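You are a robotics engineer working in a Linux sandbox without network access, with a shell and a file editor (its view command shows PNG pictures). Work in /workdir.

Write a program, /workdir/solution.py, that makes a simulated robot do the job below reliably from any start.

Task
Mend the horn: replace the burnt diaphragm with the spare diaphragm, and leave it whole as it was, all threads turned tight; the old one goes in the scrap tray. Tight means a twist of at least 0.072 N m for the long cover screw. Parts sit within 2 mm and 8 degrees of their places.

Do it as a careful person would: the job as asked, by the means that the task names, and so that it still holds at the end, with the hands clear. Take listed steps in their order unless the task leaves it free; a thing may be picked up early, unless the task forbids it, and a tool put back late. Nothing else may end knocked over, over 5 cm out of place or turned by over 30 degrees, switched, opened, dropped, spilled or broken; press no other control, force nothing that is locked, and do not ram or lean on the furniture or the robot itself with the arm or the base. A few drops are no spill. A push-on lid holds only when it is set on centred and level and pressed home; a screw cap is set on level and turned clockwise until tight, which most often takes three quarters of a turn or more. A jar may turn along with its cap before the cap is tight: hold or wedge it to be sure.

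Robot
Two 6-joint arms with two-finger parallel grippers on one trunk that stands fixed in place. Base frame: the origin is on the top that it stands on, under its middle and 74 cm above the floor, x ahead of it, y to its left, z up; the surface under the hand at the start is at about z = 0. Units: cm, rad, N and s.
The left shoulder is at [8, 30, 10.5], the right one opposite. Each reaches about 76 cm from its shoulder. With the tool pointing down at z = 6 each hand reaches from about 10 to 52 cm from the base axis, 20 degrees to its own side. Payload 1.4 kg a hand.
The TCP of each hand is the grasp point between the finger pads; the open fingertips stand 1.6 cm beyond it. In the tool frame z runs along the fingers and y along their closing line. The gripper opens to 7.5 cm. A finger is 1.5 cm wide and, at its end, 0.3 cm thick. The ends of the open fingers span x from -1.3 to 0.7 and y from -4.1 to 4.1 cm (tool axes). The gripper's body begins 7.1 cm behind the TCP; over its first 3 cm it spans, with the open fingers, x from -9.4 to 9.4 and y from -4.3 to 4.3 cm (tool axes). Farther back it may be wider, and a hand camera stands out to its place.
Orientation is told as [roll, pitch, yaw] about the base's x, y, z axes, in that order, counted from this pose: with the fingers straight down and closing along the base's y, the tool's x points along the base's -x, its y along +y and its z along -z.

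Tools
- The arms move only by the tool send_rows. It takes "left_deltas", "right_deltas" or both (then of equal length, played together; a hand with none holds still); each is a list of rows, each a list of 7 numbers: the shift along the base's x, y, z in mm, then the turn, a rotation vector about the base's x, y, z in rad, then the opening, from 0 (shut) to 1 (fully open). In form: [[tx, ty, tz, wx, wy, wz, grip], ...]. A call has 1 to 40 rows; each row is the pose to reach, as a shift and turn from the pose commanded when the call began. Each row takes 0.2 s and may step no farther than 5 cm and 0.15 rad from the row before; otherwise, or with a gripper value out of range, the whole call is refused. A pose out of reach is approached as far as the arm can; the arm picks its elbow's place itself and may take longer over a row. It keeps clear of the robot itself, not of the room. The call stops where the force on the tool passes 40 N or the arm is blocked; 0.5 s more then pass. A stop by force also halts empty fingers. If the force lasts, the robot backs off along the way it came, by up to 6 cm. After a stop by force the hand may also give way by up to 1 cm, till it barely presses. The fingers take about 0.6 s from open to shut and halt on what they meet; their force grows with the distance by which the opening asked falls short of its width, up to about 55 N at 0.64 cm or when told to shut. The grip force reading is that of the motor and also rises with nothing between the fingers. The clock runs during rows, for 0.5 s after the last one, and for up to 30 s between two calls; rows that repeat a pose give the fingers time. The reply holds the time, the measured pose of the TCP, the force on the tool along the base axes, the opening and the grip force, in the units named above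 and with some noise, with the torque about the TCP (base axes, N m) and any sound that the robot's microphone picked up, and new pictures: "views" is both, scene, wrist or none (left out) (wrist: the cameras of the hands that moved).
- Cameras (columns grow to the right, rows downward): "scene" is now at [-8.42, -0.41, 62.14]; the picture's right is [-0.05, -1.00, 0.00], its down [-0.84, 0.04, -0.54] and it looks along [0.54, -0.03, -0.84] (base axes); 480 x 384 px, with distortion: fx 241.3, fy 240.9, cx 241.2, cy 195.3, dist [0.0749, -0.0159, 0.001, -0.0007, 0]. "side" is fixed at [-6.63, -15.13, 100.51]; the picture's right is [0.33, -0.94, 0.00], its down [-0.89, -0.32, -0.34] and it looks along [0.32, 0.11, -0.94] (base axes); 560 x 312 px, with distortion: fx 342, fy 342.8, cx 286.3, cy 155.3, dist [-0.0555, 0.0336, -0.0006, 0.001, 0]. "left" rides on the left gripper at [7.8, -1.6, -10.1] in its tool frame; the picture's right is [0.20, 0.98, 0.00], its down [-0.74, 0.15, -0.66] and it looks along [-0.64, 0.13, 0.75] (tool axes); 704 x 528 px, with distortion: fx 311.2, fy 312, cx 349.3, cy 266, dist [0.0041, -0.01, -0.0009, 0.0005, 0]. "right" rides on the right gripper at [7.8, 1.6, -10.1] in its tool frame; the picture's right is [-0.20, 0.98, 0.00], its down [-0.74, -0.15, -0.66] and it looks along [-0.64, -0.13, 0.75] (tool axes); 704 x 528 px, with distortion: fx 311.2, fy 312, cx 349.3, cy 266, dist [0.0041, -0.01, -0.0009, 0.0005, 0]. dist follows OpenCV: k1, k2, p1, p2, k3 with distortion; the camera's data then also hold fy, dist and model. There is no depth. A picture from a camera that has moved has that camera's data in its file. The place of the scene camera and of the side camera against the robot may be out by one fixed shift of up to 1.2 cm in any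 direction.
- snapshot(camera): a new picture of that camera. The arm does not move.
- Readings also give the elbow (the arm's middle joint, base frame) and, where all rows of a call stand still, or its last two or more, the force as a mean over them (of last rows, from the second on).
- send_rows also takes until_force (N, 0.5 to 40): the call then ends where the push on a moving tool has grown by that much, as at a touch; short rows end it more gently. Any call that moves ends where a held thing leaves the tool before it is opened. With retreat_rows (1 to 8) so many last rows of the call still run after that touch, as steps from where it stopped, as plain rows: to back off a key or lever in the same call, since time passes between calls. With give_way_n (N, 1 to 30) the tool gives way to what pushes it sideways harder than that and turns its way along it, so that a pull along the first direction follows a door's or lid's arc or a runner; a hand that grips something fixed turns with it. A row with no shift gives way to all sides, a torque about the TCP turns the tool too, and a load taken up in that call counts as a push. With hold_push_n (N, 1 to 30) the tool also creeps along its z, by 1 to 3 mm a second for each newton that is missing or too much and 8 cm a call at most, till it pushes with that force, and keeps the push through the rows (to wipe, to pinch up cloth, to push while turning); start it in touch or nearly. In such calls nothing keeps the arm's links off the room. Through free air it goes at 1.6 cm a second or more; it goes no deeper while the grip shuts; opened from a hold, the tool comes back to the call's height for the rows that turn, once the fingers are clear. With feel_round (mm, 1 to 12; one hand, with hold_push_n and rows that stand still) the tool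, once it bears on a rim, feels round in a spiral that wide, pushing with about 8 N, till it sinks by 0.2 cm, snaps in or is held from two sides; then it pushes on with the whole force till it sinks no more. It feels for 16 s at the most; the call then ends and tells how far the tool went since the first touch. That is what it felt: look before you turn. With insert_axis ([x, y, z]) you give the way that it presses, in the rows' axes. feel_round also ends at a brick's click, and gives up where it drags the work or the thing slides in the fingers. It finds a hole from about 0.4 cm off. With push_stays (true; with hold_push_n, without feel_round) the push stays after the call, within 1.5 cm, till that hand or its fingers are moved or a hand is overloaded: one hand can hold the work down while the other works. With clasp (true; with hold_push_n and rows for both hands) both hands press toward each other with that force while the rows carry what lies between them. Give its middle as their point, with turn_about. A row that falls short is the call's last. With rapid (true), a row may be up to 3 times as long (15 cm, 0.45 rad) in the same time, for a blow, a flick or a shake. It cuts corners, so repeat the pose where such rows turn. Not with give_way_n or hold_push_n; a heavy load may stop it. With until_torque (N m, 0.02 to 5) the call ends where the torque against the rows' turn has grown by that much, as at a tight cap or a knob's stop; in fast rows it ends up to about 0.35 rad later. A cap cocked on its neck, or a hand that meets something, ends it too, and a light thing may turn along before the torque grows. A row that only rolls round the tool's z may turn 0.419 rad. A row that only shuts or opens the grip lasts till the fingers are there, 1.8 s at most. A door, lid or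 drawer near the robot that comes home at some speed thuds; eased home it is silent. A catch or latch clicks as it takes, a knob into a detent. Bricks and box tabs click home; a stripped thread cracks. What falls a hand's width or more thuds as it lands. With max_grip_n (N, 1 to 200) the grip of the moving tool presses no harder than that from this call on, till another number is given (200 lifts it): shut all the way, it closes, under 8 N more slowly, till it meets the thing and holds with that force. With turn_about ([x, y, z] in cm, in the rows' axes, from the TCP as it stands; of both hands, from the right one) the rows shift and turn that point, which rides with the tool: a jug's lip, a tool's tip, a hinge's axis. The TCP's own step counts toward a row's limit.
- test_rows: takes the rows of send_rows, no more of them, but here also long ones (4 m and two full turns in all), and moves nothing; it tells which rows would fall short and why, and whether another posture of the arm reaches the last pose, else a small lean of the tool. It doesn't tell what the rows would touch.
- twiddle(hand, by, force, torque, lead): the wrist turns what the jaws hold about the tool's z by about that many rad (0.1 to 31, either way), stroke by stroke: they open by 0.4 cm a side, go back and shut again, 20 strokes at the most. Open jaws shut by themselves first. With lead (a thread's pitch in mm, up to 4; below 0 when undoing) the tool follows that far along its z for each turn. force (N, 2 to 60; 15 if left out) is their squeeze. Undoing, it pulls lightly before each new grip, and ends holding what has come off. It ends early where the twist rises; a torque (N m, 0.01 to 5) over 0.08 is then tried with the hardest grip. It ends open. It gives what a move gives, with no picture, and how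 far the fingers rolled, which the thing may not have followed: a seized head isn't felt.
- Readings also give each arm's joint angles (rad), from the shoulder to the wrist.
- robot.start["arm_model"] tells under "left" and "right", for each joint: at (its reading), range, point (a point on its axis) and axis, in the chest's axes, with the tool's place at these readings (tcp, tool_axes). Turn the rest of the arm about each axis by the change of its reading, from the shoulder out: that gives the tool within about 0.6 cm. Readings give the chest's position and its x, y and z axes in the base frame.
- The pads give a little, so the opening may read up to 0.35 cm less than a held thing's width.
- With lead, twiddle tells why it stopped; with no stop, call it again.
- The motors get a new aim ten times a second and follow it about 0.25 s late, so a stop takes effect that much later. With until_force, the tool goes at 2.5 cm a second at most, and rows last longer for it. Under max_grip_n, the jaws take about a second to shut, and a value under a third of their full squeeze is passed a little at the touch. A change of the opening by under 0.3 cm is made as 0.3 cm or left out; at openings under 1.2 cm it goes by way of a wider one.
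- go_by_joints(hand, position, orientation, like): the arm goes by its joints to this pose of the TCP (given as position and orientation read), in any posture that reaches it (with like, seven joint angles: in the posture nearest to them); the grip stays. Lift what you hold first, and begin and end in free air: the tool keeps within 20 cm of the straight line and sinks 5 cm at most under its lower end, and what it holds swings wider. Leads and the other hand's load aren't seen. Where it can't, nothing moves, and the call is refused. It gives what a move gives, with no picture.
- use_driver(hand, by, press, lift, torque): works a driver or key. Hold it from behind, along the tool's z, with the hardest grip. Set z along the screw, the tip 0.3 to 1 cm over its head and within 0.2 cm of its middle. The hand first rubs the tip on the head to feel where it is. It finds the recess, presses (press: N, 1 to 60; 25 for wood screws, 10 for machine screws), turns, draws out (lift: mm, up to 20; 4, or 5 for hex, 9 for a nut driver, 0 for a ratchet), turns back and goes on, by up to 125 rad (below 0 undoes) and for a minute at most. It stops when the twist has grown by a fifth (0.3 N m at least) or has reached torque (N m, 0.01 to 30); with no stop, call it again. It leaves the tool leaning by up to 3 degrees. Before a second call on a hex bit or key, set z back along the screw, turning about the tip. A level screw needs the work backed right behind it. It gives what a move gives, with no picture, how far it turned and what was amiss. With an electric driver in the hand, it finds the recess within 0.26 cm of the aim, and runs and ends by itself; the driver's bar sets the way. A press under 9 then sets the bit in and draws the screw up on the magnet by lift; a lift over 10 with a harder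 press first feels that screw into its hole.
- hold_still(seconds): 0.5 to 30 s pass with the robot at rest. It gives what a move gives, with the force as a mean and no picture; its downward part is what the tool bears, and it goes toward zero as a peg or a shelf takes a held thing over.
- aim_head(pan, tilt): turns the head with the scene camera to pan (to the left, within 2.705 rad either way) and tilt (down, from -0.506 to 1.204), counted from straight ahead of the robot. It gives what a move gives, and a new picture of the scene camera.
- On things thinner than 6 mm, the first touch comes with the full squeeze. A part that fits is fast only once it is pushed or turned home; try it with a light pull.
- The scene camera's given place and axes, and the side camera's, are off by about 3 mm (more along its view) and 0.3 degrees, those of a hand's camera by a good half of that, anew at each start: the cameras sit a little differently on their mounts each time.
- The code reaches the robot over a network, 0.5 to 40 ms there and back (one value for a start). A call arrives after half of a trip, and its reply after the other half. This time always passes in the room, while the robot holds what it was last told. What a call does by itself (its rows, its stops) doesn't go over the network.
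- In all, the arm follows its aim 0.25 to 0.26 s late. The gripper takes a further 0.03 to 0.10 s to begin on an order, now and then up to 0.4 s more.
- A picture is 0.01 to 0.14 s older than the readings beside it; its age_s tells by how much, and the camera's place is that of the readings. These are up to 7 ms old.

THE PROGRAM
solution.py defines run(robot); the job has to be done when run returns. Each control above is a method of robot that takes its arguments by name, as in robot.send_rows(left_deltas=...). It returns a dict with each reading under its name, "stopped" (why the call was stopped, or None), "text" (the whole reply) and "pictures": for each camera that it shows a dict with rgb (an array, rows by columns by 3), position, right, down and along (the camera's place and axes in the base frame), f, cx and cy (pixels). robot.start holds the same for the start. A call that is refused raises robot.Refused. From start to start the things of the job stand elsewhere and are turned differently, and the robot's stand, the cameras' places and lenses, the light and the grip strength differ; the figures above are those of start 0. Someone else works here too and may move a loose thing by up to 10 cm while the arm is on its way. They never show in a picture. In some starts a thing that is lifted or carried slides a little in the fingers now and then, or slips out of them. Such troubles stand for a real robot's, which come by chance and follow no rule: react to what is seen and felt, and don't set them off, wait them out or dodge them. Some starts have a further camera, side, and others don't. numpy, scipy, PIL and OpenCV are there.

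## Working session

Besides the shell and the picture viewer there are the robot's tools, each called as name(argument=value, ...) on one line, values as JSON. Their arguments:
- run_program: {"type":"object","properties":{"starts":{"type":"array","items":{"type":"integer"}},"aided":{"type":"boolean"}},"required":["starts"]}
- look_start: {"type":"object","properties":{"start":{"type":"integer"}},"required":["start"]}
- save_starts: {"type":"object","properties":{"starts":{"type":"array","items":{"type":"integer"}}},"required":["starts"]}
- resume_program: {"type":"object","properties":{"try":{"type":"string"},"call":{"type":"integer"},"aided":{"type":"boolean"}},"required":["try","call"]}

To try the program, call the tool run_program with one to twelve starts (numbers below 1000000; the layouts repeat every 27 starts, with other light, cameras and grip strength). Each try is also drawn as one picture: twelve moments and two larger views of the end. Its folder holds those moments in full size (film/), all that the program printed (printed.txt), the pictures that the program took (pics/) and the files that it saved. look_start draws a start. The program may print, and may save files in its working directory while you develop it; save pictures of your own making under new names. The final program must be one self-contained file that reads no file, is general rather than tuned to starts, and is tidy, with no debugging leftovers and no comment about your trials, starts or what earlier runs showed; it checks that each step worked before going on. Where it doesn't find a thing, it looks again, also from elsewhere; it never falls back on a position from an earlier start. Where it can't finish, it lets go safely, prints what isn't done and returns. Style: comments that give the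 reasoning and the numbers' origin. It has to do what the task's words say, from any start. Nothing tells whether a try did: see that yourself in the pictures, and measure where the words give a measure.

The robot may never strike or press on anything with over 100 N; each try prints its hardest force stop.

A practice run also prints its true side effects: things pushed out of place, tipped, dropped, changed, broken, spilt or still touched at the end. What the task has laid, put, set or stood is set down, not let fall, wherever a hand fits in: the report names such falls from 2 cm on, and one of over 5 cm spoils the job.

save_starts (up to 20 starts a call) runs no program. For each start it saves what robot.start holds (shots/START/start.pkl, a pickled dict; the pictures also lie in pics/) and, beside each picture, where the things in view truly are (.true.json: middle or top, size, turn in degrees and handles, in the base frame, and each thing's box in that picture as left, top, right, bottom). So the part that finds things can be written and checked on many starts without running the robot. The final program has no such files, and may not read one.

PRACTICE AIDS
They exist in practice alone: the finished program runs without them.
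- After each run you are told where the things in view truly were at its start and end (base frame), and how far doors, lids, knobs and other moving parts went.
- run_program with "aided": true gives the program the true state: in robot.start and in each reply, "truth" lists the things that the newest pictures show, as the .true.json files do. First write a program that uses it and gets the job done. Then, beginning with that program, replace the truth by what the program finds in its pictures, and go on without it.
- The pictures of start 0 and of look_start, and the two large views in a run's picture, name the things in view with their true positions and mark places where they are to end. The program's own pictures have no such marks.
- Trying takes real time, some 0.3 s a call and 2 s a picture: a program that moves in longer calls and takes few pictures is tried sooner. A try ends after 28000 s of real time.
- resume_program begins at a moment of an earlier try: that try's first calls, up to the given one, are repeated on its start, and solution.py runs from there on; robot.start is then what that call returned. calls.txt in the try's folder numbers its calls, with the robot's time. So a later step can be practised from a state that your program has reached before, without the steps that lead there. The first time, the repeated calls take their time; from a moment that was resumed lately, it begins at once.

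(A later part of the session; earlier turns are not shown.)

```bash
cd /workdir; cat src/c_arm.py src/d_models.py
```

```text
# ---------------------------------------------------------------- what is known of the arms and things

class GiveUp(Exception):
    """A step that can't be finished."""


class Dropped(GiveUp):
    """A held thing has left the fingers."""


class Belief:
    """One Kalman filter over the errors of both arms' readings and the poses of the things."""

    def __init__(self):
        self.members, self.cov = [], np.zeros((0, 0))

    def join(self, member, spread):
        """Take in a member with independent errors of that spread; gives its place in the filter."""
        place = slice(len(self.cov), len(self.cov) + len(spread))
        self.cov = np.pad(self.cov, (0, len(spread)))
        self.cov[place, place] = np.diag(np.square(spread))
        self.members.append(member)
        return place

    def update(self, G, doubt, step, doubt_after):
        """Take in a fit that moved the six numbers G @ errors by step and narrowed their doubt."""
        gain = self.cov @ G.T @ np.linalg.inv(doubt)
        self.cov -= gain @ (doubt - doubt_after) @ gain.T
        self.cov = (self.cov + self.cov.T) / 2
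        change = gain @ step
        for member in self.members:
            member.correct(change[member.place])


def carried(A, B):
    """The matrix that turns a nudge of pose A into that of a pose B which rides on it."""
    D = inv(B) @ A
    R = D[:3, :3]
    return np.block([[R, np.cross(D[:3, 3], R.T).T], [np.zeros((3, 3)), R]])


class Thing:
    """A thing with its model. It stands in the room, or rides on a holder: a hand or another thing."""

    def __init__(self, belief, name, solids):
        self.belief, self.name, self.solids = belief, name, solids
        self.corners = np.vstack([solid.corners() for solid in solids])
        self.holder, self.local = None, None
        self.place = belief.join(self, np.zeros(6))

    @property
    def pose(self):
        return self.local if self.holder is None else self.holder.pose @ self.local

    @property
    def found(self):
        return self.local is not None and getattr(self.holder, 'found', True)

    def correct(self, change):
        if self.local is not None:
            self.local = nudge(self.local, change)

    def slopes(self):
        """The nudge of its pose for each error in the filter."""
        G = np.zeros((6, len(self.belief.cov)))
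        G[:, self.place] = np.eye(6)
        return G if self.holder is None else G + carried(self.holder.pose, self.pose) @ self.holder.slopes()

    def put(self, pose, spread, holder=None):
        """Forget what was known: it is within spread of pose, in its holder's axes if it has one."""
        self.holder, self.local = holder, pose
        self.belief.cov[self.place], self.belief.cov[:, self.place] = 0, 0
        self.loosen(spread)

    def hand_to(self, holder):
        """From now on it rides on holder (None: it stands), from where it is believed to be."""
        pose, G = self.pose, self.slopes()
        if holder is not None:
            G = G - carried(holder.pose, pose) @ holder.slopes()
        F = np.eye(len(self.belief.cov))
        F[self.place] = G
        self.belief.cov = F @ self.belief.cov @ F.T
        self.holder, self.local = holder, pose if holder is None else inv(holder.pose) @ pose

    def loosen(self, spread, axes=None):
        """Allow for a move of that spread, in its own axes or in those of the pose axes."""
        turned = np.eye(6) if axes is None else carried(axes, self.pose)
        self.belief.cov[self.place, self.place] += turned * np.square(spread) @ turned.T


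# ---------------------------------------------------------------- the arms

SHOULDER = np.eye(6)[1]
PINCH = np.array([0, 0, 1.2])       # the middle of the finger pads in the tool's axes
WRIST = np.array([-4.4, 0, -16.6])  # where the last two joints' axes meet


def hand_spheres(mirror, width, tips):
    """Spheres (x, y, z, radius in the tool's axes) that fill fingers, body, camera and wrist."""
    spheres = [(x, y, -8.7, 1.7) for x in (-7.8, -5.4, -3, -.8) for y in (-2.8, 0, 2.8)]
    spheres += [(7.8, 1.6 * mirror, -10.1, 3), (3.5, 0, -12, 2.5), (-4.4, 0, -12.5, 4.5), (-4.4, 0, -17, 5.5)]
    for z in (1.6, -.6, -2.6, -4.6, -6.4)[0 if tips else 1:]:
        # A finger is a wedge that widens by 0.93 cm and thickens by 0.27 cm for each cm from its tip.
        back, radius = -.8 - .93 * (1.8 - z), .15 + .135 * (1.8 - z)
        spheres += [(x, side * (width / 2 + radius), z, radius) for side in (-1, 1)
                    for x in np.linspace(back + radius, .7 - radius, int(-back / 2) + 2)]
    return np.array(spheres)


class Arm:
    """One arm: where its hand truly is, and how to get it to a pose in spite of its soft joints."""

    # A joint moves only once its aim leads it by about this much (measured in small steps).
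    PLAY = np.array([6.5, 13, 12, 7, 5, 5]) * 1e-3
    # No weight rests on the first joint's gear, so the arm trails that motor by this much (seen by camera).
    BACKLASH = .0025
    # Stiffness in N cm / rad, from how far each joint gives under the driver's weight.
    STIFFNESS = np.array([80, 80, 80, 10, 10, 10]) * 100.
    COUNT = .0015       # a turn below this can't be told from none

    def __init__(self, robot, belief, side):
        self.robot, self.belief, self.side = robot, belief, side
        self.mirror = 1 if side == 'right' else -1
        model = robot.start['arm_model'][side]
        chest = frame(np.array(robot.start['chest axes']).T, robot.start['chest position'])
        self.joints = [k for k, axis in enumerate(model['axis']) if any(axis)]
        self.zero, self.limits, points, axes = (np.array(model[k], float)[self.joints]
                                                for k in ('at', 'range', 'point', 'axis'))
        self.points = apply(chest, points)
        self.axes = axes @ chest[:3, :3].T / np.linalg.norm(axes, axis=1, keepdims=True)
        u, _, vt = np.linalg.svd(np.array(model['tool_axes'], float).T)
        self.home = chest @ frame(u @ vt, model['tcp'])
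        # Each joint truly stands at its reading + an offset + a share of its travel + a give under load
        # + a share of its backlash.
        self.errors = np.zeros(24)
        self.place = belief.join(self, np.r_[[.015, .025, .025, .045, .045, .045], [.02] * 6, [5e-5] * 6, [.4] * 6])
        self.forces = {}        # name: (point in the tool's axes, force of the hand on it in the base's axes)
        self.held, self.held_width = None, 0.
        self.q, self.slack, self.trim = self.zero, np.zeros(6), np.zeros(6)
        self.read(robot.start)
        self.opening, self.aim = min(1., self.width / 7.5), self.q + self.slack
        view = View(robot.start['pictures'][side])
        self.mount = fit_mount(view, inv(self.chain(self.q)[0]) @ view.pose, self.mirror, self.width)

    def read(self, reply, aims=()):
        # The joints read in steps of 0.1 degree; the pose, read to 0.1 mm and 1 mrad, refines them.
        q = np.array(reply[self.side + '_joint angles'])[self.joints]
        roll, pitch, yaw = reply[self.side + '_orientation']
        turn = rot(yaw * UP) @ rot([0, pitch, 0]) @ rot([roll, 0, 0]) @ np.diag([-1., 1., -1.])
        T, J = self.chain(q)
        weight = np.r_[[.006] * 3, [.0004] * 3] ** -2
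        miss = gap(T, frame(turn, reply[self.side + '_position']))
        q = q + np.linalg.solve(J.T * weight @ J + np.eye(6) / .0006 ** 2, J.T * weight @ miss)
        # The aims on the way here tell on which side of the backlash the arm was left.
        swing, before = self.q[0], self.slack[0]
        for aim in aims:
            swing = np.clip(swing, *(aim[0] - self.trim[0] + self.PLAY[0] * np.array([-1, 1])))
        self.slack[0] = np.clip(q[0] - swing, -self.BACKLASH, self.BACKLASH)
        q = q - self.slack
        # What the error model leaves out grows with the way travelled.
        self.loosen(.004 * np.sqrt(abs(q - self.q)) + .15 * abs(self.slack[0] - before) * np.eye(6)[0])
        self.q, self.width, self.reply = q, reply[self.side + '_gripper_width'], reply

    def correct(self, change):
        self.errors += change

    def loosen(self, spread):
        """Allow for a change of that spread in the joints' offsets."""
        offsets = self.place.start + np.arange(6)
        self.belief.cov[offsets, offsets] += np.square(spread)

    def links(self, q):
        """The tool's pose at joint angles q, and a point and the axis of each joint."""
        T, points, axes = np.eye(4), [], []
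        for point, axis, turn in zip(self.points, self.axes, q - self.zero):
            points.append(apply(T, point))
            axes.append(T[:3, :3] @ axis)
            R = rot(axis * turn)
            T = T @ frame(R, point - R @ point)
        return T @ self.home, np.array(points), np.array(axes)

    def chain(self, q):
        """The tool's pose at joint angles q, and its nudge for each joint's turn."""
        T, points, axes = self.links(q)
        return T, np.vstack([(np.cross(axes, T[:3, 3] - points) @ T[:3, :3]).T, (axes @ T[:3, :3]).T])

    def torques(self, q):
        if not self.forces:
            return np.zeros(6)
        T, J = self.chain(q)
        local = [(point, T[:3, :3].T @ force) for point, force in self.forces.values()]
        return J.T @ sum(np.r_[force, np.cross(point, force)] for point, force in local)

    def terms(self, q):
        return np.array([np.ones(6), q - self.zero, self.torques(q), self.slack])

    def angles(self, q):
        return q + (self.errors.reshape(4, 6) * self.terms(q)).sum(0)

    def truly(self, q):
        return self.chain(self.angles(q))

    @property
    def pose(self):
        return self.truly(self.q)[0]

    def slopes(self):
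        G = np.zeros((6, len(self.belief.cov)))
        J = self.truly(self.q)[1]
        G[:, self.place] = np.hstack([J * term for term in self.terms(self.q)])
        return G

    def solve(self, goal, q=None):
        """The readings at which the hand truly is at goal, or None if it is out of reach."""
        q = self.q if q is None else q
        weight = np.r_[1, 1, 1, 20, 20, 20]
        for _ in range(12):
            T, J = self.truly(q)
            miss, J = gap(T, goal) * weight, J * weight[:, None]
            if np.linalg.norm(miss) < .003:
                return q
            step = np.linalg.solve(J.T @ J + .05 * np.eye(6), J.T @ miss)
            # 0.05 rad short of the limits leaves room for the aim to lead the joint.
            q = np.clip(q + step / max(1, abs(step).max() / .5), self.limits[:, 0] + .05, self.limits[:, 1] - .05)
        return None

    def bearing(self, point):
        """The heading from the arm's foot to a point."""
        return np.arctan2(point[1] - self.points[0, 1], point[0] - self.points[0, 0])

    def folded(self, bearing):
        """Readings with the hand 18 cm out and 28 cm up, leaning by 45 degrees: above all on the table."""
        return np.array([bearing * self.mirror, -.68, 1.75, 1.29, np.pi / 2, 0])

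    def reach(self, goal):
        """Like solve, but whatever the arm's present posture.

        The first guess is in closed form, from the arm model's build: the shoulder lies 2 cm ahead of
        the foot, three links of 26.4, 25.2 and 7.4 cm swing in one plane, and they end in the wrist.
        """
        wrist = apply(goal, WRIST)
        bearing = self.bearing(wrist)
        R = rot(-bearing * UP) @ goal[:3, :3] * [-1, 1, -1]
        pitch, roll, spin = np.arctan2(R[0, 2], R[2, 2]), np.arcsin(R[1, 2].clip(-1, 1)), np.arctan2(R[1, 0], R[1, 1])
        out = np.linalg.norm((wrist - self.points[0])[:2]) - 2 + 7.4 * np.sin(pitch)
        up = wrist[2] - self.points[1, 2] + 7.4 * np.cos(pitch)
        cosine = (out ** 2 + up ** 2 - 26.4 ** 2 - 25.2 ** 2) / (2 * 26.4 * 25.2)
        bend = np.arccos(np.clip(cosine, -1, .99))
        shoulder = np.arctan2(out, up) - np.arctan2(25.2 * np.sin(bend), 26.4 + 25.2 * np.cos(bend))
        q = np.array([bearing * self.mirror, shoulder, bend + .24, np.pi + pitch - shoulder - bend - .24,
                      np.pi / 2 + roll * self.mirror, -spin * self.mirror])
        if cosine > 1.05 or (q < self.limits[:, 0] - .05).any() or (q > self.limits[:, 1] + .05).any():
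            return None
        return self.solve(goal, q)

    def spheres(self, q, hand, upper_arm=False):
        """The spheres of hand, and spheres along the arm, in the base's axes."""
        T, joints, _ = self.links(self.angles(q))
        arm = [np.linspace(joints[k], joints[k + 1], 7) for k in ((1, 2) if upper_arm else (2,))]
        return np.vstack([np.c_[apply(T, hand[:, :3]), hand[:, 3]], np.c_[np.vstack(arm), [5.] * 7 * len(arm)]])

    def hand(self, load=True):
        spheres = hand_spheres(self.mirror, self.width, True)
        if self.held and load:
            corners = apply(self.held.local, self.held.corners)
            spheres = np.vstack([spheres, np.c_[corners, np.zeros(len(corners))]])
        return spheres

    def strain(self, q):
        return self.torques(q) / self.STIFFNESS

    def send(self, aims, **options):
        """Play rows through these joint aims. False if the robot cut the move short."""
        for first in range(0, len(aims), 40):
            base, rows = self.chain(self.aim)[0], []
            for aim in aims[first:first + 40]:
                T = self.chain(aim)[0]
                rows.append([*(10 * (T[:3, 3] - base[:3, 3])), *rotvec(T[:3, :3] @ base[:3, :3].T), self.opening])
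            reply = self.robot.send_rows(**{self.side + '_deltas': np.array(rows).tolist()}, **options)
            self.read(reply, [] if reply['stopped'] else aims[first:first + 40])
            self.aim = self.q + self.slack if reply['stopped'] else aim
            if self.held and self.width < self.held_width - .8:
                raise Dropped(f'the {self.held.name} slipped out of the {self.side} hand')
            if self.reply['stopped']:
                return False
            if 'out of reach' in self.reply['text'] and abs(self.lead()).max() > .03:
                self.aim = self.rest()
                return False
        return True

    def lead(self):
        return self.aim - self.q - self.trim - self.strain(self.q)

    def rest(self):
        """The aim that pulls on no joint, so that none slips."""
        return self.aim - self.lead() + self.slack

    def follow(self, route):
        """Lead the joints through route, each aim ahead by the play in the joint's direction."""
        aims, lead, last, run = [], np.clip(self.lead(), -self.PLAY, self.PLAY), self.q, np.zeros(6)
        for q in route:
            step = np.where(abs(q - last) > self.COUNT / 2, q - last, 0)
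            run = np.where(step * run < 0, 0, run) + step
            lead, last = np.where(step, np.sign(step) * self.PLAY, lead), last + step
            aims.append(last + lead + self.trim + self.strain(q))
        if not self.send(aims):
            return False
        # A joint that has run freely should trail its aim by just the play; what is left over is an offset.
        excess = np.clip(self.lead() - np.sign(run) * self.PLAY, -self.PLAY, self.PLAY)
        self.trim += .3 * excess * (abs(run) > 10 * self.COUNT)
        return True

    def glide(self, stops, pace=2.5):
        """Move through these readings, the hand pace cm a row at most."""
        route, q = [], self.q
        for stop in stops:
            speeds = np.array([self.chain(at)[1] @ (stop - q) for at in np.linspace(q, stop, 3)])
            rows = int((np.linalg.norm(speeds.reshape(3, 2, 3), axis=2) / [pace, .04 * pace]).max()) + 1
            # The first row is split as it also takes up the play, the last so that the joints catch up.
            steps = [.4, *range(1, rows), *(rows - np.array([.4, .15, .04, 0]))]
            route += [q + (stop - q) * step / rows for step in steps]
            q = stop
        return self.follow(route)

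    def go(self, goal, pace=1.5):
        """A short move to a pose."""
        stop = self.solve(goal)
        if stop is None:
            raise GiveUp(f'the {self.side} hand can not reach {goal[:3, 3].round(1)}')
        return self.glide([stop], pace)

    def settle(self, goal, within, turn, point=PINCH, tries=10):
        """Correct till a point (tool axes) is within those bounds (base axes) of its place at goal.

        Each joint that is moved lands a reading step or two off, and more if it has to turn back,
        so of all sets of joints the one is moved that promises the smallest miss.
        """
        scale, drag = 1 / np.r_[within, [turn] * 3], 0
        for attempt in range(tries + 1):
            T, J = self.truly(self.q)
            turned = np.kron(np.eye(2), T[:3, :3]) * scale[:, None]
            J = turned @ carried(T, T @ shift(*point)) @ J
            miss = turned @ gap(T @ shift(*point), goal @ shift(*point))
            if abs(miss).max() < 1 or attempt == tries:
                return abs(miss).max() < 1
            lead, options = self.lead() - drag, []
            for chosen in list(itertools.product((0, 1), repeat=6))[1:]:
                A = J * chosen
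                step = np.linalg.solve(A.T @ A + np.eye(6) / .03 ** 2, A.T @ miss)
                slack = abs(np.sign(step) * self.PLAY - lead)
                scatter = (A ** 2).sum(0) @ (.5 * self.COUNT + .06 * slack) ** 2
                options.append((np.sum((miss - A @ step) ** 2) + scatter, chosen, step))
            _, chosen, step = min(options)
            eased, before = np.clip(lead, -.6 * self.PLAY, .6 * self.PLAY), self.q
            self.send([self.aim - lead + np.where(chosen, .85 * step + np.sign(step) * self.PLAY, eased)] * 2)
            # A joint that stuck, or trails by more than the play, is led by that much more next time.
            lead, way = self.lead() - drag, np.sign(self.q - before) * (abs(self.q - before) > 1.5 * self.COUNT) * chosen
            excess = np.where(way, .5 * (lead - way * self.PLAY), lead - np.clip(lead, -self.PLAY, self.PLAY))
            drag += np.clip(excess, -self.PLAY, self.PLAY)

    def lever(self, q, point):
        """How far a point (tool axes) rises for each rad of the shoulder."""
        T, J = self.truly(q)
        return T[2, :3] @ (carried(T, T @ shift(*point)) @ J)[:3, 1]

    def above(self, goal, rise, point=PINCH):
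        """The pose from which a dip of that much ends at goal."""
        q = self.reach(goal)
        return shift(z=rise) @ goal if q is None else self.truly(q + SHOULDER * rise / self.lever(q, point))[0]

    def dip(self, rise, point=PINCH):
        """Raise or lower a point (tool axes) by the shoulder alone; gives how far it fell short.

        The shoulder is about level with the work, so this is a nearly plumb move, and as the other
        joints stay at rest it has none of their sideways scatter. It pushes with some 5 N at most.
        """
        lever = self.lever(self.q, point)
        goal, way = self.q[1] + rise / lever, np.sign(rise / lever)
        aim = self.rest() + SHOULDER * way * self.PLAY[1]
        for share in (max(.5, 1 - .5 / max(abs(rise), .01)), .7, 1):
            turn = share * (goal - self.q[1])
            if turn * way < self.COUNT / 2:
                break
            rows = np.linspace(0, turn, int(abs(turn * lever) / .4) + 2)[1:]
            if not self.send([aim + SHOULDER * row for row in [*rows, rows[-1]]]) or way * self.lead()[1] > .035:
                break
            aim = np.where(SHOULDER, self.aim, self.rest())
        return (goal - self.q[1]) * way * abs(lever)

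    def grip(self, width, **options):
        self.opening = float(np.clip(width / 7.5, 0, 1))
        self.send([self.rest()] * 3, **options)

    def let_go(self, width):
        self.held, self.forces = None, {}
        self.grip(width)

    def view(self):
        self.send([self.aim], views='wrist')
        view = View(self.reply['pictures'][self.side])
        hide_gripper(view, self.mount, self.mirror, self.width)
        view.pose = self.pose @ self.mount
        return view


# ---------------------------------------------------------------- models
# Sizes were measured from pictures taken all round each thing.

# The horn: origin on the table under its axis, x toward the far screw, red dot toward -y.
PLATE = 7.8
BOLTS = [4.1 * np.array([np.cos(a), np.sin(a)]) for a in np.radians([0, 120, -120])]
HORN = [Box('black', 6, 8, (0, .4), trim=1, step=.5),
        Drum('black', 4.8, (0, 1.6), edges=''), Drum('black', 3., (0, 4.8), edges=''),
        Drum('steel', 5., (4.8, 5.4)), Drum('black', 5.2, (5.4, 7)), Drum('steel', 5., (7, PLATE)),
        Drum('steel', 3.45, (PLATE, PLATE + .35), bore=2.94, edges=''),
        Drum('red', .36, (PLATE, PLATE + .01), (0, -4.46), edges='t', step=.15),
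        Drum('black', 1.76, (PLATE, PLATE + .01), edges='t'),
        *[Drum('black', .23, (PLATE, PLATE + .01), at, edges='t') for at in BOLTS]]

# The horn's parts, each with its origin in the middle of its underside.
COVER = [Drum('blue', 3.97, (0, 2.42)), Drum('blue', 1.96, (2.2, 3.75), edges='s'),
         Drum('blue', 1.81, (3, 4.02), edges='t'), *[Drum('blue', .74, (0, 2.5), at) for at in BOLTS],
         *[Drum('chrome', .45, (2.5, 3.3), at, edges='') for at in BOLTS]]
RING = [Drum('bright', 2.8, (-.03, .87), bore=2.08, edges='tbsij', step=.2)]
FRAME = [Drum('black', 2.8, (.03, 1.17), bore=1.83, step=.2), Drum('black', 2., (1, 1.33), bore=1.83, edges='i'),
         Box('red', .43, (-3.5, -2.6), (.03, .84), step=.12), Box('bright', .43, (2.6, 3.5), (.03, .84), step=.12)]
SPARE = [*FRAME, Drum('gold', 1.63, (0, 1.04), edges='')]
BURNT = [*FRAME, Drum('black', 1.83, (0, 1.04), edges='')]

# The driver: origin at its tip, z up the shaft, the way bar's green end toward +y.
BAR = 10.25
DRIVER = [Box('green', 2.09, 2.09, (11.22, 22), fillet=.6), Box('black', 2.11, 1.3, (12.66, 19.09), step=.2),
          Drum('black', 1.43, (9.6, 11.22), edges='s', step=.15), Drum('black', 1., (8.6, 9.6), edges=''),
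          Box('green', .4, (0, 3), (BAR - .5, BAR + .5), step=0), Box('red', .4, (-3, 0), (BAR - .5, BAR + .5), step=0),
          Rod(.3, (2.3, 8.6)), Rod(.27, (.5, 2.3))]

# The other things, each with its origin on the table under its middle. The tool block lies along x
# and has the plain screwdriver in its far hole; STAND is the place of the driver's tip in it.
STAND = np.array([-4.15, 0, .6])
BLOCK = [Box('wood', 9.5, 3.5, (0, 7), step=.5), Drum('chrome', .3, (7, 10), (4.15, 0), edges=''),
         Drum('yellow', 1.5, (10, 19.6), (4.15, 0), edges='')]
TRAY = [Box('red', 6.2, 6.2, (0, .4), step=0),
        *[Box('red', x, y, (0, 3), trim=.5, step=.5) for wall in ((-6.5, -6.2), (6.2, 6.5))
          for x, y in ((wall, 6.5), (6.5, wall))]]
SCREW_BLOCK = [Box('wood', 2, 4.8, (0, 2.6))]
PAD = [Box('pink', 4, 4, (0, .8))]
BOTTLE = [Drum('bright', 1.7, (0, 6), edges='s'), Drum('blue', .95, (6.4, 8.2))]

MODELS = {'horn': HORN, 'cover': COVER, 'ring': RING, 'burnt diaphragm': BURNT, 'spare diaphragm': SPARE,
          'driver': DRIVER, 'tool block': BLOCK, 'scrap tray': TRAY, 'pad': PAD,
          'screw block': SCREW_BLOCK, 'bottle': BOTTLE}

# How a thing is picked out where its place isn't known: the colour of a patch on it, the patch's
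# middle in the thing's axes, its area in cm2, and the turns in degrees from which a fit is tried.
SIGNS = {
    'horn': ('blue', (0, 0, 10), (20, 110), (-30, 0, 30)),
    'tool block': ('wood', (0, 0, 5), (50, 400), (-60, -40, -20, 0, 20, 40, 60)),
    'scrap tray': ('red', (0, 0, 1.5), (50, 260), (-30, 0, 30)),
    'screw block': ('wood', (0, 0, 1.5), (20, 80), (-60, -30, 0, 30, 60, 90)),
    'pad': ('pink', (0, 0, .6), (20, 90), (-30, 0, 30)),
    'bottle': ('blue', (0, 0, 7.5), (1.5, 9), (0,)),
    'cover': ('blue', (0, 0, 2), (20, 110), (-40, 0, 40))}

# The robot's own fixed parts: the post of the head with its flange, and the foot of each arm.
FIXTURES = [Drum('black', 3.5, (0, 70)), Drum('black', 6, (0, 2)),
            Drum('black', 5.5, (0, 15), (6, 30)), Drum('black', 5.5, (0, 15), (6, -30))]
```

```bash
cd /workdir; cat src/e_bench.py src/f_parts.py
```

```text
# ---------------------------------------------------------------- finding things and moving among them

FLAT = np.array([0, 0, .02, .003, .003, 0])     # how well a thing on the table keeps to its plane
NUDGE = np.array([.8, .8, 0, 0, 0, .1])         # how far a touch may push a thing along the table
SLIP = np.repeat([.4, .1], 3)                   # how far a thing may shift in the fingers or in the horn
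LEAFLET_FACE = np.array([-.85, 0, .53])         # the leaflet leans back by a little over 30 degrees


class Bench:
    """The arms and the things on the table."""

    def __init__(self, robot):
        self.robot, self.belief = robot, Belief()
        self.arms = self.left, self.right = [Arm(robot, self.belief, side) for side in ('left', 'right')]
        self.things = {name: Thing(self.belief, name, solids) for name, solids in MODELS.items()}
        self.horn, self.cover, self.ring, self.burnt, self.spare, self.driver, self.block, self.tray, self.pad = \
            list(self.things.values())[:9]
        self.diaphragms = self.burnt, self.spare
        self.false_leads = []
        self.back = 70.     # how far ahead the table is free

    def known(self, *but):
        return [thing for thing in self.things.values() if thing.found and thing not in but]

    def other(self, arm):
        return self.left if arm is self.right else self.right

    def making_way(self, arm):
        """The other arm, unless it holds something: plans need not mind where it is now."""
        return [] if self.other(arm).held else [self.other(arm)]

    def picture(self, arm):
        view, other = arm.view(), self.other(arm)
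        hide_spheres(view, other.spheres(other.q, other.hand(load=False), True))
        return view

    def overview(self):
        """The head camera's picture of the whole table, with the arms swung out of its way."""
        for arm in self.arms:
            self.travel(arm, arm.folded(-.8 * arm.mirror))
        view = View(self.robot.aim_head(pan=-.15, tilt=.95)['pictures']['scene'])
        for arm in self.arms:
            hide_spheres(view, arm.spheres(arm.q, arm.hand(load=False), True))
        return view

    def fit(self, view, arm, thing):
        """Refine a thing's pose by a picture from that hand; False if it isn't seen."""
        camera = inv(arm.pose @ arm.mount)
        guess, others = camera @ thing.pose, [(t.solids, camera @ t.pose) for t in self.known(thing)]
        G = thing.slopes() - carried(arm.pose, thing.pose) @ arm.slopes()
        # The models and the camera's mount are good to about 0.2 mm and 0.1 degree.
        doubt = G @ self.belief.cov @ G.T + np.diag(np.repeat([.02, .002], 3) ** 2)
        fit, upset = Fit(view, thing.solids, guess, doubt, others), (0, np.zeros(6))
        # Where that fits poorly, a joint may have jumped across its backlash, as it does when its load
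        # changes sides; or the thing may have been nudged or have slid in the fingers.
        unsure = [a for a in self.arms if a not in view.gauged and abs(G[:, a.place]).max() > 1e-6]
        joints = np.hstack([np.zeros((6, 0)), *(G[:, a.place][:, :6] for a in unsure)])
        upsets = [(2 * Arm.BACKLASH, np.zeros(6))] * bool(unsure) + [(2 * Arm.BACKLASH, NUDGE if thing.holder is None else SLIP)]
        for jump, move in upsets:
            if fit.share < .85:
                wider = Fit(view, thing.solids, guess, doubt + jump ** 2 * joints @ joints.T + np.diag(move ** 2), others)
                if wider.sound() and wider.count > 1.2 * fit.count + 3:
                    fit, upset = wider, (jump, move)
        if not fit.sound():
            return False
        view.gauged += unsure
        for jumper in unsure:
            jumper.loosen(upset[0])
        thing.loosen(upset[1])
        self.belief.update(G, fit.prior, gap(guess, fit.pose), fit.doubt)
        return True

    def see(self, arm, *things):
        """Take a picture with that hand and refine these things by it; gives those that were seen."""
        view = self.picture(arm)
        return [thing for thing in things if self.fit(view, arm, thing)]

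    def leads(self, view, label, thing):
        """The poses from which a fit of a thing is worth trying."""
        if thing in self.diaphragms:
            leads = [lead @ upright(0 * UP, turn) for lead in dark_rings(view, thing is self.spare)[:5]
                     for turn in (0, -.3, .3)]
        elif thing is self.ring or thing is self.horn and self.cover.holder is not thing:
            # With no colour to go by, the 10 cm round its last place are combed.
            leads = [upright([*thing.pose[:2, 3] + step, 0], yaw_of(thing.pose))
                     for step in itertools.product((0, -4, 4, -8, 8, -12, 12), repeat=2)]
        else:
            colour, spot, areas, turns = SIGNS[thing.name]
            yaw = yaw_of(thing.pose) if thing is self.cover else 0
            leads = [upright(place, yaw + np.radians(turn)) @ shift(*-np.array(spot))
                     for place in patches(view, label, colour, spot[2], areas) for turn in turns]
        return [lead for lead in leads if self.may_stand(thing, lead[:3, 3])]

    def may_stand(self, thing, place):
        """Whether a place is in reach, not taken by something else and not yet looked at in vain."""
        return (min(np.linalg.norm(place[:2] - arm.points[0, :2]) for arm in self.arms) < 56
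                and all(np.linalg.norm(place - lead) > 3 for t, lead in self.false_leads if t is thing)
                and all(solid.distance(apply(inv(t.pose), [place + .6 * UP]))[0] > .3
                        for t in self.known(thing, self.pad) if t.holder is None for solid in t.solids))

    def search(self, view, thing):
        """Look all over a picture for a thing that stands on the table; False if it isn't there."""
        label, camera = labels(view), inv(view.pose)
        riders = [t for t in self.things.values() if t.holder is thing]
        others = [(t.solids, camera @ t.pose) for t in self.known(thing, *riders)]
        # A diaphragm may lie on the pad or aslant on its edge.
        rest = np.array([0, 0, .5, .12, .12, 0]) if thing in self.diaphragms else FLAT
        doubt = np.diag(np.array([1.5, 1.5, .6, .03, .03, .3]) ** 2 + rest ** 2)
        best, pose = .35, None
        for lead in self.leads(view, label, thing):
            T = camera @ lead
            if thing in self.diaphragms and T[2, 3] > 50:
                # From this far its edges blur together, so the lead is taken on trust if it is in sight.
                if pose is None and cast(others, apply(T, [UP]))[0][0] > 1:
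                    pose = lead
                continue
            fit = Fit(view, thing.solids, T, doubt, others + [(t.solids, T @ t.local) for t in riders])
            if fit.share > best and fit.count > 15:
                scene = [(thing.solids, fit.pose), *((t.solids, fit.pose @ t.local) for t in riders)]
                rating = fit.share * agreement(view, label, scene)
                if rating > best:
                    best, pose = rating, view.pose @ fit.pose
        if pose is not None:
            # The head camera's place may be out by 1.2 cm, and a hand's as much before its first look.
            thing.put(upright([*pose[:2, 3], 0], yaw_of(pose)), rest + [1.2, 1.2, 0, 0, 0, .1])
        return pose is not None

    def hunt(self, thing):
        """Find a thing with the head camera or else with the hands', which also see behind the horn."""
        if self.search(self.overview(), thing):
            return
        for swing, arm in itertools.product((1., .4, -.3), self.arms):
            if not arm.held:
                self.travel(arm, arm.folded(swing * arm.mirror) + [0, .14, .05, 0, 0, 0])
                view = self.picture(arm)
                if thing is not self.horn and self.horn.found:
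                    self.fit(view, arm, self.horn)
                    view.pose = arm.pose @ arm.mount
                if self.search(view, thing):
                    return
        raise GiveUp(f'the {thing.name} is nowhere to be seen')

    def viewpoints(self, arm, thing):
        """Readings from which that hand's camera has a clear sight of a thing, the nearest first."""
        middle = apply(thing.pose, (thing.corners.min(0) + thing.corners.max(0)) / 2)
        others = [(t.solids, t.pose) for t in self.known(thing, arm.held) if t.holder is not thing]
        # A load hides the middle of the picture, so a hand that holds something looks past it.
        aside = 8 if arm.held else 0
        for (tilt, back, height), swing in itertools.product(
                ((.3, 2, 11), (.3, 4, 16), (.6, 9, 16), (.6, 13, 22), (.6, 14, 26), (.1, -1, 9)), (0, .6, -.6, 1.2, -1.2)):
            pose = upright([*middle[:2], 0], arm.bearing(middle) + swing) @ hand_pose([-back, aside, height], 0, tilt)
            q, eye = arm.reach(pose), (pose @ arm.mount)[:3, 3]
            if q is not None and self.room(arm, [q], ignore=self.making_way(arm))[0] > 3:
                rays = middle + [[2, 0, 0], [-2, 0, 0], [0, 2, 0], [0, -2, 0]] - eye
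                if cast([(solids, shift(*-eye) @ T) for solids, T in others], rays)[0].min() > .95:
                    yield q

    def inspect(self, thing, *arms):
        """Look at a standing thing with the first of arms that can, and find it again if it isn't there."""
        for _ in range(4):
            for arm, q in itertools.islice(((arm, q) for arm in arms for q in self.viewpoints(arm, thing)), 2):
                self.stand_back(self.other(arm))
                self.travel(arm, q)
                view, before = self.picture(arm), thing.pose
                # A diaphragm's round outline fits at any turn, so its turn is always sought anew.
                if thing not in self.diaphragms and self.fit(view, arm, thing):
                    return
                if self.search(view, thing) and self.fit(view, arm, thing):
                    if np.linalg.norm(gap(before, thing.pose)[:2]) < 4:
                        return
                    break
            else:
                self.false_leads.append((thing, thing.pose[:3, 3]))
                self.hunt(thing)
        raise GiveUp(f'the {thing.name} can not be seen well')

    def room(self, arm, readings, hand=None, ignore=()):
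        """At each of these readings, the least distance from the arm and its load to anything else."""
        hand, other = arm.hand() if hand is None else hand, self.other(arm)
        spheres = np.array([arm.spheres(q, hand) for q in readings])
        points = spheres[..., :3].reshape(-1, 3)
        gaps = [points[:, 2], (points - [self.back, 0, 0]) @ LEAFLET_FACE]
        gaps += [solid.distance(points) for solid in FIXTURES]
        if other not in ignore:
            # The robot itself keeps its arms about 2 cm farther apart than they need.
            far = other.spheres(other.q, other.hand(), True)
            gaps.append((cdist(points, far[:, :3]) - far[:, 3]).min(1) - 2)
        for thing in self.known(arm.held, other.held, *ignore):
            local = apply(inv(thing.pose), points)
            gaps += [solid.distance(local) for solid in thing.solids]
        return (np.min(gaps, 0).reshape(len(readings), -1) - spheres[..., 3]).min(1)

    def way(self, arm, stop):
        """A short way to the readings stop that keeps 2 cm from everything, or less only near its ends."""
        ends = arm.q, stop
        rooms = self.room(arm, ends)

        def free(a, b):
            readings = np.linspace(a, b, int(abs(b - a).max() / .05) + 2)
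            near = np.min([room + 8 * abs(readings - end).max(1) for room, end in zip(rooms, ends)], 0)
            return (self.room(arm, readings) > np.minimum(near, 2.2) - .2).all()

        def turnings(q, draws):
            lifted = [q - SHOULDER * lift for lift in (0, .12, .25, .4)]
            drawn_in = [q + share * (arm.folded(q[0] * arm.mirror) - q) for share in (.5, 1)]
            drawn = lifted[2] + np.random.default_rng(0).normal(0, [.2, .2, .2, .3, .2, .7], (draws, 6))
            options = np.clip([*lifted, *drawn_in, *drawn], arm.limits[:, 0] + .04, arm.limits[:, 1] - .04)
            return [q, *(option for option in options[1:] if free(q, option))]

        if free(*ends):
            return [stop]
        for draws in (0, 40):
            ways = [np.array([arm.q, a, b, stop]) for a, b in itertools.product(*(turnings(q, draws) for q in ends))]
            for way in sorted(ways, key=lambda way: np.linalg.norm(np.diff(way, axis=0) * [1, 1, 1, .5, .5, .3], axis=1).sum()):
                if free(way[1], way[2]):
                    return [b for a, b in zip(way, way[1:]) if (a != b).any()]
        raise GiveUp(f'there is no free way for the {arm.side} arm')

    def travel(self, arm, goal):
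        """Move to a pose or to joint readings, round whatever is in the way."""
        stop = goal if goal.shape == (6,) else arm.reach(goal)
        if stop is None:
            raise GiveUp(f'the {arm.side} hand can not reach {goal[:3, 3].round(1)}')
        for _ in range(3):
            if abs(stop - arm.q).max() < .025 or arm.glide(self.way(arm, stop)):
                return
        raise GiveUp(f'the {arm.side} arm is held up on its way')

    def stand_back(self, arm):
        """Take an empty hand out of the other's way."""
        if not arm.held:
            self.travel(arm, arm.folded(-.3 * arm.mirror))

    def survey(self):
        """Fold the arms away and find what is on the table."""
        for arm in self.arms:
            # Nothing is known yet, so each arm rises in its own plane with its fingers drawn in.
            arm.grip(1.5)
            arm.glide([arm.q - .45 * SHOULDER, arm.folded(0)])
            arm.grip(7.5)
        self.cover.put(shift(z=PLATE), [.04, .04, .02, .003, .003, .01], self.horn)
        self.driver.put(shift(*STAND), [.15, .15, .03, .02, .02, .1], self.block)
        view = self.overview()
        for name in ('horn', 'tool block', 'scrap tray', 'screw block', 'pad', 'bottle', 'spare diaphragm'):
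            self.search(view, self.things[name])
        for thing in (self.horn, self.block, self.tray, self.spare):
            if not thing.found:
                self.hunt(thing)
        # The leaflet stands behind all the other things, with a finger's breadth to spare at least.
        self.back = max(self.horn.pose[0, 3] + 11, self.spare.pose[0, 3] + 5.5)
        # The horn is large and plain to see, so it is the best thing to gauge each arm's errors by.
        for arm in self.arms:
            self.inspect(self.horn, arm)


# ---------------------------------------------------------------- handling the horn's parts

# seat: height of its underside in the horn. grip: height of the pinch on it; the fingers end 0.85 cm
# lower, just above what lies beneath. hover: height over the seat at which it touches nothing yet.
# The weights (N) are reckoned from how far the wrist gives under each.
Part = collections.namedtuple('Part', 'seat grip width opening squeeze hover weight')
DIAPHRAGM = Part(PLATE, 1.5, 5.4, 7.5, 15, .7, .1)
PARTS = {'cover': Part(PLATE, 3.45, 3.9, 5.4, 20, .9, .9), 'ring': Part(9., 1.25, 5.4, 7.5, 15, .5, .3),
         'burnt diaphragm': DIAPHRAGM, 'spare diaphragm': DIAPHRAGM}
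LEAN = .6       # the fingers' lean at which the left hand reaches over the horn wherever that stands
SLIDE = np.array([.12, .02, .12, .01, .03, .01])    # how far a part may slide in the fingers (tool axes)


class Fitter(Bench):
    """Moves parts between the horn and the table."""

    def seat_of(self, part):
        return self.horn.pose @ shift(z=PARTS[part.name].seat)

    def space(self, arm, part, pose):
        """The room round the open hand at pose and on its way down there; -1 if it is out of reach."""
        if abs(wrap(np.arctan2(-pose[0, 1], pose[1, 1]) - arm.bearing(pose[:3, 3]))) > 1.8:
            return -1
        low = arm.reach(pose)
        high = None if low is None else arm.solve(shift(z=4) @ pose, low)
        if high is None:
            return -1
        hand = hand_spheres(arm.mirror, PARTS[part.name].opening, False)
        return self.room(arm, np.linspace(low, high, 3), hand, [part, *self.making_way(arm)]).min()

    def grips(self, arm, part, options, pose, needed=.7):
        """The grips (heading, tilt) of options for which there is room with the part at pose, the roomiest first."""
        grips = [hand_pose(PARTS[part.name].grip * UP, *option) @ shift(*-PINCH) for option in options]
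        spaces = np.minimum([self.space(arm, part, pose @ grip) for grip in grips], 2)
        return [grips[k] for k in np.argsort(-spaces, kind='stable') if spaces[k] > needed]

    def horn_heading(self):
        """The left hand's heading at the horn: straight from its arm, but well off the diaphragm's tabs."""
        return np.clip(self.left.bearing(self.horn.pose[:3, 3]) - yaw_of(self.horn.pose), -1.3, -.9)

    def horn_grips(self, part, pose, needed=.7):
        """The left hand's grips on a part at pose that also serve at the horn."""
        options = [(self.horn_heading() + swing, LEAN) for swing in (0, -.1, .1, -.2, .2)]
        return [grip for grip in self.grips(self.left, part, options, pose, needed)
                if self.left.reach(shift(z=4) @ self.seat_of(part) @ grip) is not None]

    def any_grips(self, arm, part):
        # Closing within 40 degrees of the line of a diaphragm's tabs would meet the tabs.
        headings = [a for a in np.radians(range(0, 360, 15)) if part in (self.cover, self.ring) or abs(np.sin(a)) > .64]
        headings.sort(key=lambda a: abs(wrap(a + yaw_of(part.pose) - arm.bearing(part.pose[:3, 3]))))
        return self.grips(arm, part, [(a, tilt) for tilt in (.3, .1, LEAN) for a in headings], part.pose)

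    def spots(self, part):
        """Free places on the table in easy reach of the left hand, the roomier and nearer first."""
        foot = self.left.points[0] * [1, 1, 0]
        spots = np.array([foot + radius * np.array([np.cos(a), np.sin(a), 0])
                          for radius in range(26, 47, 4) for a in np.arange(-1.5, .9, .1)])
        gaps = [solid.distance(spots) for solid in FIXTURES]
        for thing in self.known(part):
            gaps += [solid.distance(apply(inv(thing.pose), spots)) for solid in thing.solids]
            if thing is self.tray or thing.name in PARTS and thing.holder is None:
                # The hand's camera needs the 14 cm before each thing that the hand has yet to visit.
                toward = (foot - thing.pose[:3, 3]) / np.linalg.norm(foot - thing.pose[:3, 3])
                gaps.append(cdist(spots, thing.pose[:3, 3] + np.outer([6, 10, 14], toward)).min(1) - 2.5)
        free = np.min(gaps, 0) - abs(part.corners[:, :2]).max()
        cost = .1 * np.linalg.norm(spots - part.pose[:3, 3], axis=1) - np.minimum(free, 4)
        # The table ends beyond y = 50.
        usable = (free > 1.5) & (spots[:, 0] < self.back - 8) & (spots[:, 1] < 50)
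        return [spots[k] for k in np.argsort(cost) if usable[k]]

    def waiting_place(self, part, arms):
        """An arm, its grip and a place for a part from which the left hand can later put it into the horn.

        If no single move turns it far enough, this gives one that turns it part of the way.
        """
        if part.holder is self.horn:
            grips = [(self.left, grip) for grip in self.horn_grips(part, part.pose)]
        else:
            grips = [(arm, grip) for arm in arms for grip in self.any_grips(arm, part)]
        spots = self.spots(part)[:40]
        for needed, turns in ((1.9, (0, .35, -.35, .7, -.7)), (1.1, (0, .35, -.35, .7, -.7, 1.4, -1.4, 2.1, -2.1))):
            for turn, spot in itertools.product(turns, spots):
                place = upright(spot, self.left.bearing(spot) - self.horn_heading() + turn)
                fitting = next((option for option in grips if self.space(option[0], part, place @ option[1]) > needed), None)
                if fitting and (abs(turn) > 1 or self.horn_grips(part, place, needed)):
                    return *fitting, place
        raise GiveUp(f'there is no room to move the {part.name}')

    def pick(self, arm, part, grip):
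        """Take a part and lift it clear; False if it wasn't where expected or wasn't caught."""
        size, sights = PARTS[part.name], [self.horn, part] if part.holder is self.horn else [part]
        self.stand_back(self.other(arm))
        self.travel(arm, arm.above(part.pose @ grip, 5))
        arm.grip(size.opening)
        for rise in (2, 0, None):
            if not self.see(arm, *sights):
                break
            if rise is not None:
                arm.go(arm.above(part.pose @ grip, rise), pace=.8)
        else:
            arm.settle(part.pose @ grip, (.15, .15, .1), .025)
            arm.grip(0, max_grip_n=size.squeeze)
            if abs(arm.width - size.width) < .35:
                holder = part.holder
                self.take(arm, part)
                arm.forces['weight'] = (part.local[:3, 3], size.weight * UP)
                # A cover whose screws still hold comes up by their 4 mm of play only.
                if part is not self.cover or arm.dip(1.6) < .7:
                    arm.dip(3)
                    self.check_load(arm, *sights[:-1])
                    return True
                arm.dip(size.seat - part.pose[2, 3])
                part.hand_to(holder)
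                self.held_down = True
            arm.let_go(size.opening)
        arm.dip(3)
        return False

    def take(self, arm, thing):
        """The fingers have closed on a thing, which moves it a little."""
        arm.held, arm.held_width = thing, arm.width
        thing.hand_to(arm)
        thing.loosen([.1, .1, .05, .02, .02, .03])

    def check_load(self, arm, *others):
        """Look how the held part sits in the fingers now; gives those of the others that were seen."""
        view, part = self.picture(arm), arm.held
        part.loosen(SLIDE, arm.pose @ shift(*PINCH))
        self.fit(view, arm, part)
        return [thing for thing in others if self.fit(view, arm, thing)]

    def set_down(self, arm, place):
        """Stand the held part on the table or in the tray."""
        part = arm.held
        self.travel(arm, arm.above(place @ inv(part.local), 4.5))
        self.check_load(arm)
        arm.go(arm.above(place @ inv(part.local), 1.2))
        # Aiming 2.5 mm too low makes sure of the touch and presses with a newton or two.
        arm.dip(place[2, 3] - part.pose[2, 3] - .25)
        part.put(upright([*part.pose[:2, 3], place[2, 3]], yaw_of(part.pose)), FLAT + [.4, .4, 0, 0, 0, .03])
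        arm.let_go(PARTS[part.name].opening)
        arm.dip(3.5)
        self.see(arm, part)
        arm.grip(7.5)

    def sits(self, part, within):
        """Whether a part is within that distance of its seat, and level to 2 degrees and true to 5."""
        miss = gap(self.seat_of(part), part.pose)
        return np.linalg.norm(miss[:3]) < within and np.linalg.norm(miss[3:5]) < .035 and (part is self.ring or abs(miss[5]) < .09)

    def seat(self, part):
        """Set the held part into the horn and let go; True if it then sits in its place."""
        arm, size = self.left, PARTS[part.name]

        def hover(rise):
            return arm.above(self.seat_of(part) @ inv(part.local), rise, part.local[:3, 3])

        for _ in range(3):
            self.travel(arm, hover(5))
            if self.check_load(arm, self.horn):
                break
            self.inspect(self.horn, arm)
        else:
            raise GiveUp(f'the horn can not be seen past the {part.name}')
        for rise in (2.8, size.hover):
            arm.go(hover(rise), pace=.8)
            self.check_load(arm, self.horn)
        for _ in range(3):
            arm.settle(hover(size.hover), (.06, .06, .15), .012, part.local[:3, 3])
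            self.see(arm, self.horn, part)
            if np.linalg.norm((apply(arm.pose, part.local[:3, 3]) - apply(hover(size.hover), part.local[:3, 3]))[:2]) < .09:
                break
        arm.dip(size.seat - part.pose[2, 3] - .05, part.local[:3, 3])
        # A part that has landed on the rim of its seat is eased sideways till it drops in.
        for _ in range(3):
            self.check_load(arm, self.horn)
            if self.sits(part, .13):
                break
            arm.settle(hover(-.05), (.06, .06, .1), .02, part.local[:3, 3], tries=3)
        part.put(shift(z=size.seat) @ upright(0 * UP, yaw_of(inv(self.horn.pose) @ part.pose)), np.repeat([.15, .03], 3), self.horn)
        arm.let_go(size.opening)
        arm.dip(3)
        seen = self.see(arm, self.horn, part)
        arm.grip(7.5)
        # The task allows 2 mm and 8 degrees; the rest is left for the camera's error.
        return part in seen and self.sits(part, .16)

    def nearest_arms(self, part):
        free = [arm for arm in self.arms if not arm.held]
        return sorted(free, key=lambda arm: np.linalg.norm(part.pose[:2, 3] - arm.points[0, :2]))

    def persist(self, part, attempt):
        """Repeat an attempt at a part till it works, finding the part anew each time."""
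        for _ in range(7):
            if part.holder is None:
                self.inspect(part, *self.nearest_arms(part))
            try:
                if attempt(part):
                    return
            except Dropped as trouble:
                print(f'{trouble}; looking for it')
                self.recover(part)
            if part.holder is self.horn:
                self.inspect(self.horn, self.left)
        raise GiveUp(f'the {part.name} could not be moved')

    def recover(self, part):
        """A part has fallen: it is looked for under the hand."""
        arm = part.holder
        part.put(upright([*part.pose[:2, 3], 0], yaw_of(part.pose)), FLAT + [2, 2, 0, 0, 0, .3])
        arm.let_go(7.5)

    def park_part(self, part):
        """Move a part to where it can wait for the left hand."""
        arms = self.nearest_arms(part)
        arm, grip, place = self.waiting_place(part, arms)
        if not self.pick(arm, part, grip):
            return False
        self.set_down(arm, place)
        return True

    def make_ready(self, part):
        """True if the left hand can take a part the right way round for the horn; else it is moved."""
        if self.horn_grips(part, part.pose, 1):
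            return True
        self.park_part(part)
        return False

    def scrap(self, part):
        """Lay a part in the middle of the scrap tray."""
        self.inspect(self.tray, self.left)
        grips = self.horn_grips(part, part.pose) if part.holder else self.any_grips(self.left, part)
        if not grips or not self.pick(self.left, part, grips[0]):
            return False
        self.inspect(self.tray, self.left)
        floor = apply(self.tray.pose, .4 * UP)
        places = [upright(floor, self.left.bearing(floor) - np.arctan2(-grips[0][0, 1], grips[0][1, 1]) + turn)
                  for turn in (0, .3, -.3, .6, -.6)]
        self.set_down(self.left, max(places, key=lambda place: min(self.space(self.left, part, place @ grips[0]), 1.3)))
        return abs(gap(self.tray.pose, part.pose)[:2]).max() < 3

    def install(self, part):
        """Put a part into the horn."""
        if part.holder is None and not self.make_ready(part):
            return False
        grips = self.horn_grips(part, part.pose)
        return bool(grips) and self.pick(self.left, part, grips[0]) and self.seat(part)
```

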